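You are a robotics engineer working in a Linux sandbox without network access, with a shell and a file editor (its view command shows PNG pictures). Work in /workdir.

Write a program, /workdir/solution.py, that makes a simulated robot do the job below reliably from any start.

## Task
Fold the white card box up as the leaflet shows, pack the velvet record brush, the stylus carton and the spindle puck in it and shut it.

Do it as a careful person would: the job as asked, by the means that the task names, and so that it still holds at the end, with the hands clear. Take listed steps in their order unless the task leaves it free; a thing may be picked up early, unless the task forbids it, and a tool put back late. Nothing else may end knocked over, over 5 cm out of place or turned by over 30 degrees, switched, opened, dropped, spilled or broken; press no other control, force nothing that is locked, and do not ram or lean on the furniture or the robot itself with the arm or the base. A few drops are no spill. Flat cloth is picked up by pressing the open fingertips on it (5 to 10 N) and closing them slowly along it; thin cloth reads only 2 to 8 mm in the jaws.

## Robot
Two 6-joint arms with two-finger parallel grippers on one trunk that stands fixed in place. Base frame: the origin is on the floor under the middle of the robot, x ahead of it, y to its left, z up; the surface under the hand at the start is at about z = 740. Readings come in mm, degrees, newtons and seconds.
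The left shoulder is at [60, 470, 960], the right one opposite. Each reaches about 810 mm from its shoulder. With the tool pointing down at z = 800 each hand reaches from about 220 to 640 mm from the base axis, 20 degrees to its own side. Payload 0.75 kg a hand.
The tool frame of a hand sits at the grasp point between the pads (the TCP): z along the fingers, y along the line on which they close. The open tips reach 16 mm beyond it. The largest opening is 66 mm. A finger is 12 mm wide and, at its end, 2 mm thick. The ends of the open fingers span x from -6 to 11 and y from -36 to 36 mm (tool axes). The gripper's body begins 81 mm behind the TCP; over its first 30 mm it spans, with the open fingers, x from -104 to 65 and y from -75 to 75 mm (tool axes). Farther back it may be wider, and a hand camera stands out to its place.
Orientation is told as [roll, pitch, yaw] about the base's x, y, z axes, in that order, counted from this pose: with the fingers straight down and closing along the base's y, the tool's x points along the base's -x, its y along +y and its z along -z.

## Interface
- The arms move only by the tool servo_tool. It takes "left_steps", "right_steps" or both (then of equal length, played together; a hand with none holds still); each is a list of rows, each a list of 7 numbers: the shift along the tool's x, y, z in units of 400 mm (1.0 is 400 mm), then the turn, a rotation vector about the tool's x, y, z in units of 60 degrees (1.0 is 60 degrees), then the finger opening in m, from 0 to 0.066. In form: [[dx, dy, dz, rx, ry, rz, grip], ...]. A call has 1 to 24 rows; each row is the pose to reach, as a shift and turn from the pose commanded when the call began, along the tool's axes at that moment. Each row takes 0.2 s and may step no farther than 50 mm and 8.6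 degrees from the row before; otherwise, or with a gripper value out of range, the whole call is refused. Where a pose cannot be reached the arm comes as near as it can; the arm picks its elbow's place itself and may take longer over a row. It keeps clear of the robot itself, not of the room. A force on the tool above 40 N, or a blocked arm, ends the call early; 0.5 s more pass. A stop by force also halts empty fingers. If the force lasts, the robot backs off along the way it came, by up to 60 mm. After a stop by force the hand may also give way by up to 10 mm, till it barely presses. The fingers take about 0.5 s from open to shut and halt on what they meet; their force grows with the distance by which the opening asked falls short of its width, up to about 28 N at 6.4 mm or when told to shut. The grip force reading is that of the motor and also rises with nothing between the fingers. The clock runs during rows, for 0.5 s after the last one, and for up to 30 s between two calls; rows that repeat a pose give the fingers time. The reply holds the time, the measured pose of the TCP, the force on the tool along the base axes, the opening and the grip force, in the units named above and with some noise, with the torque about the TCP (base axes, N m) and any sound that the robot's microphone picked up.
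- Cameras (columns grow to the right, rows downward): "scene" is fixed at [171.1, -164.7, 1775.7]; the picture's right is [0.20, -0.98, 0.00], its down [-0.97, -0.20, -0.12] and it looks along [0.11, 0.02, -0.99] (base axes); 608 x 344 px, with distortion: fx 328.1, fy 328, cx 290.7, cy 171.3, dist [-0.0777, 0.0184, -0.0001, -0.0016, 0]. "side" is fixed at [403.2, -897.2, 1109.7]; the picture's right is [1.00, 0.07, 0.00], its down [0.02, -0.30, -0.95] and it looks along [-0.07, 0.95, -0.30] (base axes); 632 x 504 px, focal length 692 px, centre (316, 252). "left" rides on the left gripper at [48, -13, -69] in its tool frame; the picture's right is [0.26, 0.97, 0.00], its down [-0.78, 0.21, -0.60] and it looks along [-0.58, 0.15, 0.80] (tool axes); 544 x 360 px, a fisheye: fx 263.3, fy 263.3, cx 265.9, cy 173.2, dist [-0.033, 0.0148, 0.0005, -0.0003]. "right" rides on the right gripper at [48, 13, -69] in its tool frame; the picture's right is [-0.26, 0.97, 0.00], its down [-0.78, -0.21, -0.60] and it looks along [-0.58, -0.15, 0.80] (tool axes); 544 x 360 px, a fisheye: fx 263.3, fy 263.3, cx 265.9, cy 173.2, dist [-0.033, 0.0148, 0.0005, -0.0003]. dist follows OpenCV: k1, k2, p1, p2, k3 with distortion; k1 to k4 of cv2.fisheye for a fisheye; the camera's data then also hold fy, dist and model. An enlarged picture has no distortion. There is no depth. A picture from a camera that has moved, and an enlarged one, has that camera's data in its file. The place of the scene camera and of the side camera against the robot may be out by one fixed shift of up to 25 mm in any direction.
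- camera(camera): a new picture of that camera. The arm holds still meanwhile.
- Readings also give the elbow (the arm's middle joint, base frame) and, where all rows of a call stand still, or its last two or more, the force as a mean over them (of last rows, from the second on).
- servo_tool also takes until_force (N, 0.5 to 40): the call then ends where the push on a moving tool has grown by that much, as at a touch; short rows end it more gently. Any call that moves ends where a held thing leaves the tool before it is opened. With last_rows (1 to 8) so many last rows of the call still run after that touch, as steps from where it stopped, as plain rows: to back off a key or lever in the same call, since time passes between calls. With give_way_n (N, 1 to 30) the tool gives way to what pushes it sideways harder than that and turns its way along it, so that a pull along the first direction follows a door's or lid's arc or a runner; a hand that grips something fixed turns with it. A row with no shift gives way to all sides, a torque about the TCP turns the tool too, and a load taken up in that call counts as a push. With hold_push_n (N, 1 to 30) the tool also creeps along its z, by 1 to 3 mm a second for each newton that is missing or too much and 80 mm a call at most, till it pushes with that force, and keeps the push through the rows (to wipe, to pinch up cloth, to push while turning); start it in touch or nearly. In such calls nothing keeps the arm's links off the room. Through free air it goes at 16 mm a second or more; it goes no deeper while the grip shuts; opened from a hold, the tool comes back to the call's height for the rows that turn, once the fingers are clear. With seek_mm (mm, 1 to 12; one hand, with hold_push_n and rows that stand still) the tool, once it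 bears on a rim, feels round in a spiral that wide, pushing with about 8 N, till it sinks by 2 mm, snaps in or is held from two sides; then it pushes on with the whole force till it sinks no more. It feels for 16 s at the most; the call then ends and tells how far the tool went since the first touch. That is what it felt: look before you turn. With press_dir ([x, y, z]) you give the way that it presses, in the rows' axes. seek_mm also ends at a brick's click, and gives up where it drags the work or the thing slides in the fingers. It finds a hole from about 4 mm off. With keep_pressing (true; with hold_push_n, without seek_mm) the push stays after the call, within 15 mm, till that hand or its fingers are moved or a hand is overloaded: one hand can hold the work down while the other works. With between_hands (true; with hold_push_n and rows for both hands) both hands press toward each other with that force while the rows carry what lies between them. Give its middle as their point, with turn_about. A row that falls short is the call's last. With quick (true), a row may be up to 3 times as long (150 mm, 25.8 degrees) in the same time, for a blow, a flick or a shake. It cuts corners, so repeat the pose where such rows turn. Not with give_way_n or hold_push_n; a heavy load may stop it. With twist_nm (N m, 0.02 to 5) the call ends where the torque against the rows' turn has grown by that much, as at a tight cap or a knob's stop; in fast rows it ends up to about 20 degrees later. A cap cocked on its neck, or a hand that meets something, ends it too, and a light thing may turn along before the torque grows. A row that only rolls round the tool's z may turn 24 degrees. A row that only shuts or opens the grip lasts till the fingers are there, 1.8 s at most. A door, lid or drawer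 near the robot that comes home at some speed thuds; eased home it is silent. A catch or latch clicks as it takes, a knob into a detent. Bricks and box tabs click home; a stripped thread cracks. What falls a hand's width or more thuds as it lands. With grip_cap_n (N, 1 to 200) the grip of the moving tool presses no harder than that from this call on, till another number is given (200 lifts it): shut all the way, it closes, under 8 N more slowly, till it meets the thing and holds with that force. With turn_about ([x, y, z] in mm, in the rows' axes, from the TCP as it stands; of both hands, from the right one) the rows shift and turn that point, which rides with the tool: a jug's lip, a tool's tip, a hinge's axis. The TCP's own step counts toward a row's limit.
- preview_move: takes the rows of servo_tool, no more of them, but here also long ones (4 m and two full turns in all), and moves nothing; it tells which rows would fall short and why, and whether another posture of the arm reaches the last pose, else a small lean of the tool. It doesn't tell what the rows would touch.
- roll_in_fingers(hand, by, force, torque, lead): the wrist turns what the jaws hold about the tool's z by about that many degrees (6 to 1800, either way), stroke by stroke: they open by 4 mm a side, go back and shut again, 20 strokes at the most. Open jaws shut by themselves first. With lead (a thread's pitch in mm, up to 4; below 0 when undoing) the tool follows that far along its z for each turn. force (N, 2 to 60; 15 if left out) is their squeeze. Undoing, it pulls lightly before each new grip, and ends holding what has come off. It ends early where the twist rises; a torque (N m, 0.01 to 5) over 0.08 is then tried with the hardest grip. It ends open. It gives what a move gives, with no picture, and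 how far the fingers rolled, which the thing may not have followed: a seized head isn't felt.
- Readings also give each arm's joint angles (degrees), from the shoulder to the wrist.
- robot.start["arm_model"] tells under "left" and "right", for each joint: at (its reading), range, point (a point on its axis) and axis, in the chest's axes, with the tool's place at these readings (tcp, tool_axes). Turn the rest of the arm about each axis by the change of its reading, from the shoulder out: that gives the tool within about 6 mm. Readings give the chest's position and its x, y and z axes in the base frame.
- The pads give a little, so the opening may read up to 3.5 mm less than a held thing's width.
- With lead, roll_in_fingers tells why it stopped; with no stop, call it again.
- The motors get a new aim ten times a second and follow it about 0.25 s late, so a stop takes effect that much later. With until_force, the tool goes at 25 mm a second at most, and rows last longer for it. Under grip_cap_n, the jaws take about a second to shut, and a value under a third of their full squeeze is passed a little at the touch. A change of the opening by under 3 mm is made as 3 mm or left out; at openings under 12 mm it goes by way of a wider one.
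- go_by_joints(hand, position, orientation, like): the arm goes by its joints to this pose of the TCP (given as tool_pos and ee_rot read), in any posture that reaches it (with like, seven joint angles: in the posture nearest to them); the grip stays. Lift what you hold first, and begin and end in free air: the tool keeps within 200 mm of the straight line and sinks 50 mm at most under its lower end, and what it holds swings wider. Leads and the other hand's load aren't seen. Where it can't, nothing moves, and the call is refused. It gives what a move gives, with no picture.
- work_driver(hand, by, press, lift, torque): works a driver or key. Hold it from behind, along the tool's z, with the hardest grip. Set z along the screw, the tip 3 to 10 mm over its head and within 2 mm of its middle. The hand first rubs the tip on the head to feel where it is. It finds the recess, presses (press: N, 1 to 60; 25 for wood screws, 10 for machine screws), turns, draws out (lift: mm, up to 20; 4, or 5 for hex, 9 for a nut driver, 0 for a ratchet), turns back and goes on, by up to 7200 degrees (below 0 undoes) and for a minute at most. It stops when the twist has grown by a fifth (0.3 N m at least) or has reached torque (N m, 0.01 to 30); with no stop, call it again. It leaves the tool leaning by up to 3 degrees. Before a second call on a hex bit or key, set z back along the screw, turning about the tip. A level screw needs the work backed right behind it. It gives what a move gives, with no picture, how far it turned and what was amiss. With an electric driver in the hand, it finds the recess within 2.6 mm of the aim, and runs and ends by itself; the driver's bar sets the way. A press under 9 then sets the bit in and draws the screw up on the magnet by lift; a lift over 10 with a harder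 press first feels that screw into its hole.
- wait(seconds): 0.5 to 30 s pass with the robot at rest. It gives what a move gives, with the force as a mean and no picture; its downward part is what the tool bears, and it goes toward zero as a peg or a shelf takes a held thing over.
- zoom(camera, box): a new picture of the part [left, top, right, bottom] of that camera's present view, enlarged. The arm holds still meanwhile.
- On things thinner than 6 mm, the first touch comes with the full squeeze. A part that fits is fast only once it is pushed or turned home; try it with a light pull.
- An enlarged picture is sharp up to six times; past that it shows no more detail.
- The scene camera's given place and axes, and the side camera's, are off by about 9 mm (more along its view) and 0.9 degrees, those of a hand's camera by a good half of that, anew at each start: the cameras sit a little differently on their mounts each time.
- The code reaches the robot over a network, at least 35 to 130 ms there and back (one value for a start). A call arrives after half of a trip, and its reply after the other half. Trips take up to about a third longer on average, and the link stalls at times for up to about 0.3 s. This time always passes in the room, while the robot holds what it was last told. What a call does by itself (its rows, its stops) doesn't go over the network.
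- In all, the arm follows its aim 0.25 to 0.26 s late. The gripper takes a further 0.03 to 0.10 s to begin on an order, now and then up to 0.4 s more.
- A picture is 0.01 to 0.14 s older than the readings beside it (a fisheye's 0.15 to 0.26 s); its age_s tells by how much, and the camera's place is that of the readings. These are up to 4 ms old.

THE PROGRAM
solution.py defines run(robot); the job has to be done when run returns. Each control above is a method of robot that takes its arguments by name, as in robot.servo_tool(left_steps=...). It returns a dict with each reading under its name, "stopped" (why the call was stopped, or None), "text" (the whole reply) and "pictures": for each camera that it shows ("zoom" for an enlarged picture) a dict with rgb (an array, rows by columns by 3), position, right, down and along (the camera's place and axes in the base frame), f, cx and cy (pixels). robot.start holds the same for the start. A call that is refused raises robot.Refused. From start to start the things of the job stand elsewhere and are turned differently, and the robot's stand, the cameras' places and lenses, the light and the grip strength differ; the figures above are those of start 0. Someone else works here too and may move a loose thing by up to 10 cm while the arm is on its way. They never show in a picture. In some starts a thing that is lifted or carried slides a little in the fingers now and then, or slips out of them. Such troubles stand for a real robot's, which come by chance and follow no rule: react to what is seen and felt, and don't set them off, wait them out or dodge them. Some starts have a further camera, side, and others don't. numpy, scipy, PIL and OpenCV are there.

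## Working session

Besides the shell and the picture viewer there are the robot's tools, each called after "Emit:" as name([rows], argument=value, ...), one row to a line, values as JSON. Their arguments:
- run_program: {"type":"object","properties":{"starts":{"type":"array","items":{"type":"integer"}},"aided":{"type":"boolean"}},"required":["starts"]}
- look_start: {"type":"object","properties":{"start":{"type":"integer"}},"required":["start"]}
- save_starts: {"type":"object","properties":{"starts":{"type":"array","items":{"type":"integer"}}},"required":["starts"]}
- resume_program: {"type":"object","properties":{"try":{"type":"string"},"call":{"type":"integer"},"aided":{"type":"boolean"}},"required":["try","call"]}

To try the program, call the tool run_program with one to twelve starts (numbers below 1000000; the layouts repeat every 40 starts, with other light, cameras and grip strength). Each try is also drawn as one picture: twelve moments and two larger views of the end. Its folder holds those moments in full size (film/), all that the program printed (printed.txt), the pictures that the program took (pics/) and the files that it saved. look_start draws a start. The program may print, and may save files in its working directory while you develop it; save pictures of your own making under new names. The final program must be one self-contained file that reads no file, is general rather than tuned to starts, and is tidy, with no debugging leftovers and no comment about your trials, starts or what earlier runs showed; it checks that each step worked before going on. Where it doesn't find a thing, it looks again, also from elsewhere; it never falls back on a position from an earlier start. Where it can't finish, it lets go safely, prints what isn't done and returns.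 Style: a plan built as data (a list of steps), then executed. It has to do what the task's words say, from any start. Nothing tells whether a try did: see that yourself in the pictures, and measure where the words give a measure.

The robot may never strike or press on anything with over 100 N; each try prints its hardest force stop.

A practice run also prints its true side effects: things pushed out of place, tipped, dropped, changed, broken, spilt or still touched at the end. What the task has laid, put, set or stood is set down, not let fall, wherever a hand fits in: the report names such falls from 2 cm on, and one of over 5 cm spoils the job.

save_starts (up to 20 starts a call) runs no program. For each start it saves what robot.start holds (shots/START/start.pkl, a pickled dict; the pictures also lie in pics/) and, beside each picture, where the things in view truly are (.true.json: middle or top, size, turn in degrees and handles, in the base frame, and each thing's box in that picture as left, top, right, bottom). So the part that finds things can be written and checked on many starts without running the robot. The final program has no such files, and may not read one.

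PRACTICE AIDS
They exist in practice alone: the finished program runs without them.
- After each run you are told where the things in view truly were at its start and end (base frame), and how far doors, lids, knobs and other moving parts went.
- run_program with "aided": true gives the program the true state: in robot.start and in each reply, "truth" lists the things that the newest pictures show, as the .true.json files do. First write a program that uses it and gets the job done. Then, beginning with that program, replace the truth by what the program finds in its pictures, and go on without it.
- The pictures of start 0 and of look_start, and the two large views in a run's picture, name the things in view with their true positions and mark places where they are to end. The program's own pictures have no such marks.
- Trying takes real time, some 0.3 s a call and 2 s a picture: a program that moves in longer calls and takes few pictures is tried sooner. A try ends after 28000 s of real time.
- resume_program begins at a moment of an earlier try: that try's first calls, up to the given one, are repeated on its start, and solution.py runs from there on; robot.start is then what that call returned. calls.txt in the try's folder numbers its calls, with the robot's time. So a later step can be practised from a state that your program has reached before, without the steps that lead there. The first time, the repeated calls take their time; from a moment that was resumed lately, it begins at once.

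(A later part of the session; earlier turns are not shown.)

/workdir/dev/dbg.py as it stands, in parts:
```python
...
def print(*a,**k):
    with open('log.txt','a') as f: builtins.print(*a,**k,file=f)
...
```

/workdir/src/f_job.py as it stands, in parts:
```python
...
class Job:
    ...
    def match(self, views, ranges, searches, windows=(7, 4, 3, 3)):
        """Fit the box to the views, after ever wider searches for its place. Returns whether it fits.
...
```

```bash
cd /workdir; cp -r src bak/src_084; python3 - <<'E'
import glob,re
for f in sorted(glob.glob('runs/078*/log.txt')+glob.glob('runs/083*/log.txt')):
    step=-1; out={4:[],5:[]}; cur={}; fw=None
    for l in open(f):
        m=re.match(r'#### (\d+)',l)
        if m:
            step=int(m[1])
            if step==11: fw=dict(cur)
        if l.startswith('  '):
            for k,v in re.findall(r'(\w+)=(-?[\d.]+)',l): cur[k]=float(v)
        if step in out:
            k='RS' if step==4 else 'LS'
            if 'press_over' in l and l.startswith('  '):
                o=re.search(r' o([\d.]+)/([\d.]+)',l); out[step].append(f"{cur.get(k)}@{o[1]}/{o[2]}")
            m=re.search(k+r'=(-?\d+)\(([+-]\d+)',l)
            if l.startswith('*') and m and int(m[1])>60: out[step].append(f"[est {m[1]} true {cur.get(k)}]")
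    print(f[5:-8],'at FW:',[fw and fw.get(k) for k in ('RS','LS','RFE','LFE')])
    for s in out: print('    ',*[x for i,x in enumerate(out[s]) if x[0]=='[' or (i+1<len(out[s]) and out[s][i+1][0]=='[')])
E
```

```text
078_start0 at FW: [88.6, 86.1, 88.4, 87.8]
     [est 70 true 70.3] 153.2@17.6/8.9 [est 92 true 92.6]
     [est 70 true 70.2] 148.0@19.2/8.2 [est 89 true 89.1]
078_start12 at FW: [88.2, 85.7, 87.4, 87.7]
     [est 77 true 78.2] 158.5@17.0/0.1 [est 92 true 92.9]
     [est 71 true 71.0] 150.5@18.5/6.1 [est 87 true 88.0]
078_start2 at FW: [88.1, 88.9, 88.9, 87.5]
     [est 70 true 70.4] 156.1@17.2/4.7 [est 92 true 92.5]
     [est 69 true 70.0] 143.8@18.8/7.5 [est 84 true 85.3] 148.4@17.8/9.5 [est 91 true 91.8]
078_start9 at FW: [88.0, 86.3, 88.0, 88.6]
     [est 69 true 70.1] 157.7@16.6/0.0 [est 92 true 92.6]
     [est 70 true 71.0] 149.4@19.2/11.7 [est 89 true 89.5]
083_start11 at FW: [87.0, 86.5, 87.4, 87.3]
     [est 77 true 77.4] 149.0@21.3/10.2 [est 90 true 90.9]
     [est 76 true 76.8] 148.7@20.9/9.9 [est 90 true 90.1]
083_start13 at FW: [85.4, 85.5, 89.9, 89.5]
     [est 70 true 70.3] 144.1@19.2/7.8 [est 89 true 88.9]
     [est 70 true 70.6] 147.1@18.9/11.0 [est 87 true 87.5]
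083_start16 at FW: [88.2, 91.2, 88.4, 88.5]
     [est 78 true 78.0] 154.8@19.1/3.5 [est 93 true 92.8]
     [est 70 true 70.6] 144.7@18.7/7.0 [est 84 true 85.1] 160.2@15.7/8.8 [est 95 true 96.4]
083_start17 at FW: [85.4, 86.3, 88.4, 86.6]
     [est 70 true 70.8] 147.9@17.9/9.2 [est 88 true 88.6]
     [est 70 true 70.1] 147.7@19.5/9.7 [est 88 true 88.8]
083_start3 at FW: [87.0, 87.0, 88.0, 87.7]
     [est 78 true 78.2] 153.1@18.8/2.9 [est 91 true 91.5]
     [est 79 true 79.4] 148.2@20.0/11.1 [est 88 true 88.4]
083_start8 at FW: [88.7, 85.0, 88.1, 88.7]
     [est 68 true 69.0] 158.1@16.2/0.0 [est 92 true 92.9]
     [est 77 true 77.7] 147.1@19.8/9.6 [est 87 true 87.3]
```

```bash
cd /workdir && wc -l src/*.py && cat mk.sh lg.sh
```

```text
    94 src/a_head.py
   384 src/b_arm.py
   155 src/c_box.py
   282 src/d_eye.py
   135 src/e_room.py
   297 src/f_job.py
   173 src/g_items.py
   179 src/h_station.py
   372 src/i_fold.py
   215 src/j_lid.py
    60 src/k_plan.py
  2346 total
#!/bin/bash
# usage: [CP=runs/NNN*/cp_x.pkl] [LAST=5] mk.sh go  -> dev build
cd /workdir; cat src/*.py dev/dbg.py $(for n in "$@"; do echo dev/$n.py; done) > solution.py
echo "LAST=${LAST:-99}; STALE=${STALE:-0}" >> solution.py
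if [ -n "$CP" ]; then f=$(ls $CP | tail -1); echo "STATE='$(base64 -w0 $f)'" >> solution.py; python3 -c "import pickle;print('$f call',pickle.load(open('$f','rb'))['n'])"; else echo "STATE=None" >> solution.py; fi
python3 -m py_compile solution.py
#!/bin/bash
# lg.sh RUN [step-from [step-to]]  -> log; B=1 brief (no move lines)
cd /workdir; f=$(ls -d runs/$1* | tail -1)/log.txt
awk -v a=${2:-0} -v b=${3:-99} '/^#### [0-9]/{s=$2} s>=a&&s<=b' $f | { [ -n "$B" ] && grep -v '^  [0-9]' || cat; } | sed -E 's/\[ +/[/g; s/ +/ /g; s/:[0-9]+//g' | cut -c1-${W:-170}
```

```bash
cd /workdir && cat src/a_head.py src/b_arm.py
```

```text
"""Folds the white card box, packs the brush, the carton and the puck into it and shuts it.

Lengths are in mm, angles in degrees and forces in newtons. The box frame has its origin on the table
under the middle of the box's floor, x toward the right side wall and y toward the lid.
"""
import re
from collections import Counter
from contextlib import suppress
from copy import deepcopy
from dataclasses import dataclass, replace
from functools import cached_property
from itertools import product

import cv2
import numpy as np
from scipy.linalg import block_diag
from scipy.spatial.transform import Rotation

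HANDS = ("left", "right")
TABLE = 740.0
X, Y, Z = np.eye(3)


class Trouble(Exception):
    """A step that could not be done."""


class NoGrip(Trouble):
    """An item that lies where the fingers cannot take it."""


# ---------------------------------------------------------------- geometry

def unit(v):
    v = np.asarray(v, float)
    return v / (np.linalg.norm(v, axis=-1, keepdims=True) + 1e-12)


def cosd(a):
    return np.cos(np.radians(a))


def sind(a):
    return np.sin(np.radians(a))


def wrap(a, period=360.0):
    return (a + period / 2) % period - period / 2


def Rx(a):
    c, s = cosd(a), sind(a)
    return np.array([[1, 0, 0], [0, c, -s], [0, s, c]])


def Ry(a):
    c, s = cosd(a), sind(a)
    return np.array([[c, 0, s], [0, 1, 0], [-s, 0, c]])


def Rz(a):
    c, s = cosd(a), sind(a)
    return np.array([[c, -s, 0], [s, c, 0], [0, 0, 1]])


def turn(vector):
    """Rotation matrix of a rotation vector in degrees."""
    return cv2.Rodrigues(np.radians(np.asarray(vector, float)))[0]


def turn_of(R):
    """Rotation vector, in degrees, of a rotation matrix."""
    return np.degrees(Rotation.from_matrix(R).as_rotvec())


@dataclass
class Frame:
    origin: np.ndarray
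    axes: np.ndarray

    def __call__(self, *point):
        """Base coordinates of a point, or of an array of points, given in this frame."""
        return np.asarray(point[0] if len(point) == 1 else point, float) @ self.axes.T + self.origin

    def local(self, point):
        return (np.asarray(point, float) - self.origin) @ self.axes

    def child(self, origin, axes):
        return Frame(self(origin), self.axes @ axes)


def on_table(x, y, yaw):
    return Frame(np.array([x, y, TABLE]), Rz(yaw))


# ---------------------------------------------------------------- the arms

SHOULDER = {"left": np.array([60.0, 470, 960]), "right": np.array([60.0, -470, 960])}
JOINT_SIGN = {"left": np.array([-1.0, 1, 1, -1, 1, -1]), "right": np.ones(6)}
UPPER_ARM, FOREARM, WRIST, ELBOW_BEND = 305.9, 300.0, 199.7, 11.2
JOINT_RANGE = np.array([[-175, 175], [-104, 70], [2, 178], [-175, 175], [-105, 126], [-175, 175.0]])
STIFFNESS = np.array([2.6, 4, 6, 2.7, 2.4, 2])      # N m per degree
DOWN = np.diag([-1.0, 1, -1])                       # the tool at roll, pitch and yaw zero
FLANGE = Ry(90)
TIP = np.array([3.5, 0, 17])                        # middle of the fingers' ends, tool frame
TIP_HALF_WIDTH = 5.0
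WIDE = 66.0
REACH = 598.0                                       # of the wrist from the shoulder
MOST_LEAN = 75.5                                    # of the upper arm
PLATE_FRONT, PLATE_BOTTOM, PLATE_TOP = 180.0, 783.0, 833.0      # the plate that carries the arms
HAND_BODY = np.array([(x, side * y, z) for side in (1, -1) for x, y, z in
                      [(20, 75, -81), (-20, 75, -81), (-104, 30, -81), (-125, 30, -130), (68, 30, -62)]], float)


def chain(hand, q):
    """Tool position, tool axes, and a point and the axis of each joint."""
    q = np.asarray(q, float) * JOINT_SIGN[hand]
    shoulder = SHOULDER[hand]
    upper = Rz(q[0]) @ Ry(q[1] + ELBOW_BEND)
    elbow = shoulder + upper[:, 2] * UPPER_ARM
    fore = upper @ Ry(q[2] - ELBOW_BEND - 90)
    wrist = elbow + fore[:, 0] * FOREARM
    rolled = fore @ Rx(q[3])
    bent = rolled @ Ry(q[4])
    R = bent @ Rx(q[5]) @ FLANGE
    points = np.array([shoulder, shoulder, elbow, wrist, wrist, wrist])
    axes = np.array([Z, upper[:, 1], upper[:, 1], fore[:, 0], rolled[:, 1], bent[:, 0]])
    return wrist + R[:, 2] * WRIST, R, points, axes * JOINT_SIGN[hand][:, None]


def forward(hand, q):
    return Frame(*chain(hand, q)[:2])


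def arm_lean(w):
    """How far the upper arm leans forward when the wrist lies at w from the shoulder."""
    d = np.linalg.norm(w, axis=-1)
    return np.degrees(np.arccos(w[..., 2] / d)
                      - np.arccos(np.minimum((UPPER_ARM ** 2 + d * d - FOREARM ** 2) / (2 * UPPER_ARM * d), 1)))


def inverse(hand, position, R, flipped=False):
    """Joint angles, elbow up, that bring the tool to this pose, or None."""
    w = position - R[:, 2] * WRIST - SHOULDER[hand]
    d = np.linalg.norm(w)
    if not 60 < d < UPPER_ARM + FOREARM - 1:
        return None
    waist, lean = np.degrees(np.arctan2(w[1], w[0])), arm_lean(w)
    bend = 180 - np.degrees(np.arccos((UPPER_ARM ** 2 + FOREARM ** 2 - d * d) / (2 * UPPER_ARM * FOREARM)))
    M = (Rz(waist) @ Ry(lean + bend - 90)).T @ R @ FLANGE.T
    s = -1 if flipped else 1
    wrist = np.degrees([np.arctan2(s * M[1, 0], -s * M[2, 0]), s * np.arccos(np.clip(M[0, 0], -1, 1)),
                        np.arctan2(s * M[0, 1], s * M[0, 2])])
    return np.r_[waist, lean - ELBOW_BEND, bend + ELBOW_BEND, wrist] * JOINT_SIGN[hand]


def joint_torques(hand, q, point, force):
    """Torques (N m) with which the joints exert a force at a point."""
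    _, _, points, axes = chain(hand, q)
    return np.cross(axes, point - points) @ force / 1000


def own_weight(hand, q):
    """Torques (N m) that the arm's weight puts on its joints."""
    _, R, points, axes = chain(hand, q)
    shoulder, elbow, wrist = points[1:4]
    torques = np.zeros(6)
    for at, mass, joints in (((shoulder + elbow) / 2, 0.8, 2), ((elbow + wrist) / 2, 0.7, 3),
                             (wrist + R[:, 2] * 80, 0.9, 6)):
        torques[:joints] -= 9.81e-3 * mass * np.cross(axes, at - points)[:joints, 2]
    return torques


class Slack:
    """How far each soft joint trails its command, by friction and by sag; learnt from free moves."""

    def __init__(self):
        self.terms = np.array([[0.16, 0, 0, 0], [0.55, 0.095, -0.19, 0], [0.25, 0.08, -0.13, 0],
                               [0.2, 0.1, -0.3, 0], [0.26, 0.1, -0.35, 0], [0.18, 0, 0, 0]])
        spread = np.array([[0.04, 0, 0, 0.03], [0.1, 0.015, 0.02, 0.1], [0.07, 0.015, 0.08, 0.15],
                           [0.03, 0.05, 0.1, 0.03], [0.04, 0.05, 0.1, 0.04], [0.03, 0, 0, 0.02]])
        self.doubt = [np.diag(row ** 2) for row in spread]

    @staticmethod
    def causes(way, weight, load):
        return np.c_[way, way * abs(load), weight, np.ones(6)]

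    def __call__(self, way, weight, load):
        return (self.terms * self.causes(way, weight, load)).sum(1)

    def learn(self, joints, way, weight, trail):
        causes = self.causes(way, weight, weight)
        for j in joints:
            gain = self.doubt[j] @ causes[j] / (causes[j] @ self.doubt[j] @ causes[j] + 0.2 ** 2)
            self.terms[j] += gain * np.clip(trail[j] - self.terms[j] @ causes[j], -0.8, 0.8)
            self.doubt[j] -= np.outer(gain, causes[j] @ self.doubt[j])


@dataclass
class Aim:
    """Where a hand is to be.

    point is where the end of one finger (finger: +1 or -1 along the tool's y) or the middle between
    them (0) is to lie, corner which of its corners (+1 or -1 along the tool's x; 0: its middle).
    span is the distance between the fingers, grip the opening asked for, push the force to exert.
    """
    point: np.ndarray
    axes: np.ndarray
    span: float = 0.0
    finger: float = 0.0
    corner: float = 0.0
    grip: float = None
    push: tuple = (0.0, 0.0, 0.0)

    @property
    def offset(self):
        return TIP + [self.corner * TIP_HALF_WIDTH, self.finger * self.span / 2, 0]

    @property
    def tool(self):
        return Frame(self.point - self.axes @ self.offset, self.axes)

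    @property
    def wrist(self):
        return self.tool(0, 0, -WRIST)

    @property
    def opening(self):
        return self.span if self.grip is None else self.grip

    @property
    def hull(self):
        """The outermost points of the hand."""
        tips = [TIP + [0, side * (self.span / 2 + 1.3), 0] for side in (1, -1)]
        return self.tool(np.vstack([tips, HAND_BODY]))

    def gap(self, points):
        """How far the nearest of some points lies outside the hand."""
        x, y, z = self.tool.local(points).T
        y, back = abs(y), TIP[2] - z
        fingers = [-back, back - 98, self.span / 2 - y, 0.9 * (y - self.span / 2 - 1.3 - 0.45 * back),
                   x - np.minimum(8.5 + 0.31 * back, 28), np.maximum(-1.5 - 0.58 * back, -38) - x]
        rail = [98 - back, y - 75, abs(x) - 30]
        block = [98 - back, y - 45, x - 65, -125 - x]
        camera = [72 - back, y - 35, abs(x - 50) - 22]
        return min(np.max(part, axis=0).min(initial=999) for part in (fingers, rail, block, camera))

    def moved(self, shift, **changes):
        return replace(self, point=self.point + shift, **changes)

    def seen_as(self, other):
        """The same pose, told by the point of the hand that the other aim uses."""
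        same = replace(self, finger=other.finger, corner=other.corner)
        return replace(same, point=self.tool(same.offset))

    def toward(self, other, t):
        start = self.seen_as(other)

        def mix(a, b):
            return np.asarray(a) * (1 - t) + np.asarray(b) * t

        return replace(other, point=mix(start.point, other.point), span=mix(self.span, other.span),
                       axes=self.axes @ turn(turn_of(self.axes.T @ other.axes) * t),
                       grip=mix(self.opening, other.opening), push=mix(self.push, other.push))


class Arm:
    """One arm: its readings, its calibration and what it was last told."""

    def __init__(self, hand, reply):
        self.hand = hand
        self.offsets = np.zeros(6)      # true joint angles less the readings
        self.mount = np.zeros(6)        # shift and turn of the hand's camera from its nominal place
        self.slack = Slack()
        self.bias = np.zeros(6)         # what the slack misses at this place
        self.way = np.zeros(6)          # the way each joint last moved
        self.lead = np.zeros(6)         # how far the command runs ahead to exert a push
        self.adrift = True              # whether the commanded pose is known only roughly
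        self.read(reply)
        self.aim, self.goal, self.sent = self.now(), self.q, self.q

    def read(self, reply):
        hand = self.hand
        coarse = np.array(reply[hand + "_joint angles"], float)[[0, 1, 3, 4, 5, 6]]
        R = Rotation.from_euler("xyz", reply[hand + "_ee_rot"], degrees=True).as_matrix() @ DOWN
        fine = inverse(hand, np.array(reply[hand + "_tool_pos"], float), R, coarse[4] < 0)
        self.q = coarse if fine is None or abs(fine - coarse).max() > 2 else fine
        self.force = np.array(reply[hand + "_wrist_force"], float)
        self.opening = reply[hand + "_opening"]
        self.squeeze = reply[hand + "_finger_force"]

    def halted(self):
        """Take it that the robot has told the arm to stay where it is."""
        weight = own_weight(self.hand, self.q)
        self.sent, self.adrift = self.q + 0.7 * self.slack(np.zeros(6), weight, weight), True

    def rebase(self):
        """Take the measured pose as the aim."""
        self.goal = self.q.copy()
        self.lead, self.way, self.bias = np.zeros((3, 6))
        self.aim = replace(self.now(), grip=self.aim.opening)

    @property
    def tool(self):
        return forward(self.hand, self.q + self.offsets)

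    def now(self, like=None):
        """The measured pose as an aim."""
        aim = Aim(self.tool(TIP), self.tool.axes, self.opening)
        return aim if like is None else aim.seen_as(like)

    def solve(self, aim):
        """Joint readings at which the hand is at the aim, or None."""
        q = inverse(self.hand, aim.tool.origin, aim.axes)
        if q is None:
            return None
        q = q - self.offsets
        return q if ((q > JOINT_RANGE[:, 0] + 4) & (q < JOINT_RANGE[:, 1] - 4)).all() else None

    def command(self, q, aim):
        """Joint angles to ask for so that the soft joints come to rest at q and exert the aim's push."""
        effort = joint_torques(self.hand, q + self.offsets, aim.point, np.asarray(aim.push))
        lead, weight = effort / STIFFNESS, own_weight(self.hand, q)
        self.way = np.clip(self.way + (q + lead - self.goal - self.lead) / 0.12, -1, 1)
        self.goal, self.lead, self.aim = q, lead, aim
        return q + lead + self.slack(self.way, weight, weight - effort) - self.bias

    def adopt(self):
        """Take the place where the hand has come to rest as its aim, and leave the command as it is."""
        self.aim = replace(self.now(self.aim), span=self.aim.span, grip=self.aim.grip, push=self.aim.push)
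        self.bias += self.q - self.goal
        self.goal = self.q.copy()

    def line(self, aims, step, swing, start=None):
        """Straight stretches through the aims, as (joint angles, aim) for each row."""
        path, last = [], start or self.aim
        for aim in aims:
            n = max(np.linalg.norm(aim.point - last.seen_as(aim).point) / step,
                    np.linalg.norm(turn_of(last.axes.T @ aim.axes)) / swing,
                    np.linalg.norm(np.subtract(aim.push, last.push)) / 6, abs(aim.span - last.span) / 14, 1)
            n = int(np.ceil(n - 1e-6))
            path += [last.toward(aim, i / n) for i in range(1, n)] + [aim]
            last = aim
        path = [(self.solve(aim), aim) for aim in path]
        if any(q is None for q, _ in path):
            raise Trouble(f"the {self.hand} hand does not reach {aims[-1].point.round()}")
        return path

    def sweep(self, start, aim):
        """Like line(), but straight in the joints' angles."""
        first, last = self.solve(start), self.solve(aim)
        if first is None or last is None:
            raise Trouble(f"the {self.hand} hand does not reach {aim.point.round()}")
        n = int(np.ceil(max(abs(last - first) @ [1 / 4.5, 1 / 4.5, 1 / 7.5, 1 / 14, 1 / 14, 1 / 14], 1)))
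        return [(first + (last - first) * i / n, aim) for i in range(1, n + 1)]

    def lifted(self, aim, height):
        """The aim raised to at least this height, and drawn in as far as the arm's reach asks."""
        aim = aim.moved(Z * max(height - aim.point[2], 0), push=np.zeros(3))
        wrist = aim.wrist - SHOULDER[self.hand]
        return aim.moved(-unit(wrist) * max(np.linalg.norm(wrist) - REACH - 2, 0))

    def rows(self, path):
        """Commanded joint angles and openings for a path, in steps that a row may take."""
        out, last = [], self.sent
        for q, aim in path:
            q = self.command(q, aim)
            a, b = forward(self.hand, last), forward(self.hand, q)
            n = int(max(np.linalg.norm(b.origin - a.origin) / 42,
                        np.linalg.norm(turn_of(a.axes.T @ b.axes)) / 7.5)) + 1
            out += [(last + (q - last) * i / n, aim.opening) for i in range(1, n + 1)]
            last = q
        return out

    def steps(self, rows):
        """Rows as servo_tool takes them: shifts and turns from the pose last commanded."""
        start, steps = forward(self.hand, self.sent), []
        for self.sent, opening in rows:
            tool = forward(self.hand, self.sent)
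            steps.append([*start.local(tool.origin) / 400, *turn_of(start.axes.T @ tool.axes) / 60,
                          np.clip(opening, 0, WIDE) / 1000])
        return np.array(steps).tolist()


class Arms:
    """Moves the two arms along aims."""

    def __init__(self, robot):
        self.robot = robot
        self.arm = {hand: Arm(hand, robot.start) for hand in HANDS}
        self.heard = ""

    def __getitem__(self, hand):
        return self.arm[hand]

    def take(self, reply):
        self.heard += str(reply.get("heard", ""))
        for arm in self.arm.values():
            arm.read(reply)

    def wait(self, seconds):
        self.take(self.robot.wait(seconds=seconds))

    def anchor(self, hand):
        """Command an absolute pose close by, from which the relative rows can be reckoned."""
        arm = self.arm[hand]
        tool = forward(hand, arm.q)
        position = tool.origin + 4 * unit(SHOULDER[hand] - tool.origin)
        angles = Rotation.from_matrix(tool.axes @ DOWN).as_euler("xyz", degrees=True)
        self.take(self.robot.go_by_joints(hand=hand, position=position.tolist(), orientation=angles.tolist()))
        arm.rebase()
        arm.sent = inverse(hand, position, tool.axes, arm.q[4] < 0)
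        arm.adrift = False

    def play(self, paths, rest=1, carrying=False, **options):
        """Run the hands' paths, stretched to the same length, and rest for some rows at their ends.

        The robot halts both hands when card slips from between the fingers; unless they carry something, they go on.
        """
        count = max(map(len, paths.values()))
        rows = {hand: self.arm[hand].rows([path[i * len(path) // count] for i in range(count)] + path[-1:] * rest)
                for hand, path in paths.items()}
        count, first, halts = max(map(len, rows.values())), 0, 0
        while first < count:
            last = min(first + 24, count)
            steps = {hand + "_steps": self.arm[hand].steps([own[min(i, len(own) - 1)] for i in range(first, last)])
                     for hand, own in rows.items()}
            reply = self.robot.servo_tool(**steps, **options)
            self.take(reply)
            fault = reply["stopped"] or next((key for key in reply if "out of reach" in key), None)
            if not fault:
                first, options = last, {}
                continue
            slip = re.search(r"row (\d+).*left the tool", fault)
            halts += 1
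            for hand, arm in self.arm.items():
                if any(arm.aim.push):
                    rows.setdefault(hand, [(arm.sent, arm.aim.opening)])
                arm.halted()
            if carrying or not slip or halts > 3:
                for arm in self.arm.values():
                    arm.rebase()
                raise Trouble(fault)
            first, options = max(first + int(slip[1]) - 2, 0), {}

    def move(self, hand, *aims, step=25.0, swing=6.0, **options):
        self.play({hand: self.arm[hand].line(aims, step, swing)}, **options)

    def move_both(self, aims, step, **options):
        """Straight moves of the hands, each through its own aims, that begin and end together."""
        self.play({hand: self.arm[hand].line(own, step, 3.0) for hand, own in aims.items()}, **options)

    def stay(self, hand, rows=2, **options):
        arm = self.arm[hand]
        self.play({hand: [(arm.goal, arm.aim)]}, rows - 1, **options)

    def fly(self, hand, path):
        """A long move through free air, from which the joints' slack is learnt."""
        arm = self.arm[hand]
        arm.bias[:] = 0
        before = path[-2][0] if len(path) > 1 else arm.goal
        self.play({hand: path}, 2)
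        if not arm.adrift:
            moving = np.flatnonzero(abs(arm.goal - before) > 0.12)
            arm.slack.learn(moving, arm.way, own_weight(hand, arm.q), arm.sent - arm.q)

    def settle(self, hand):
        """Nudge the joints if the hand has come to rest well off its aim."""
        arm = self.arm[hand]
        for _ in range(2):
            if np.linalg.norm((arm.tool(TIP) - arm.aim.tool(TIP)) * [1, 1, 0.7]) < 2.5:
                return
            error = arm.goal - arm.q
            off = abs(error) > [0.06, 0.06, 0.08, 0.15, 0.15, 0.3]
            arm.bias -= np.where(off, error, 0) * np.where(np.sign(error) != np.sign(arm.way), 0.5, 0.8)
            arm.way = np.where(off, np.sign(error), arm.way)
            self.stay(hand)
```

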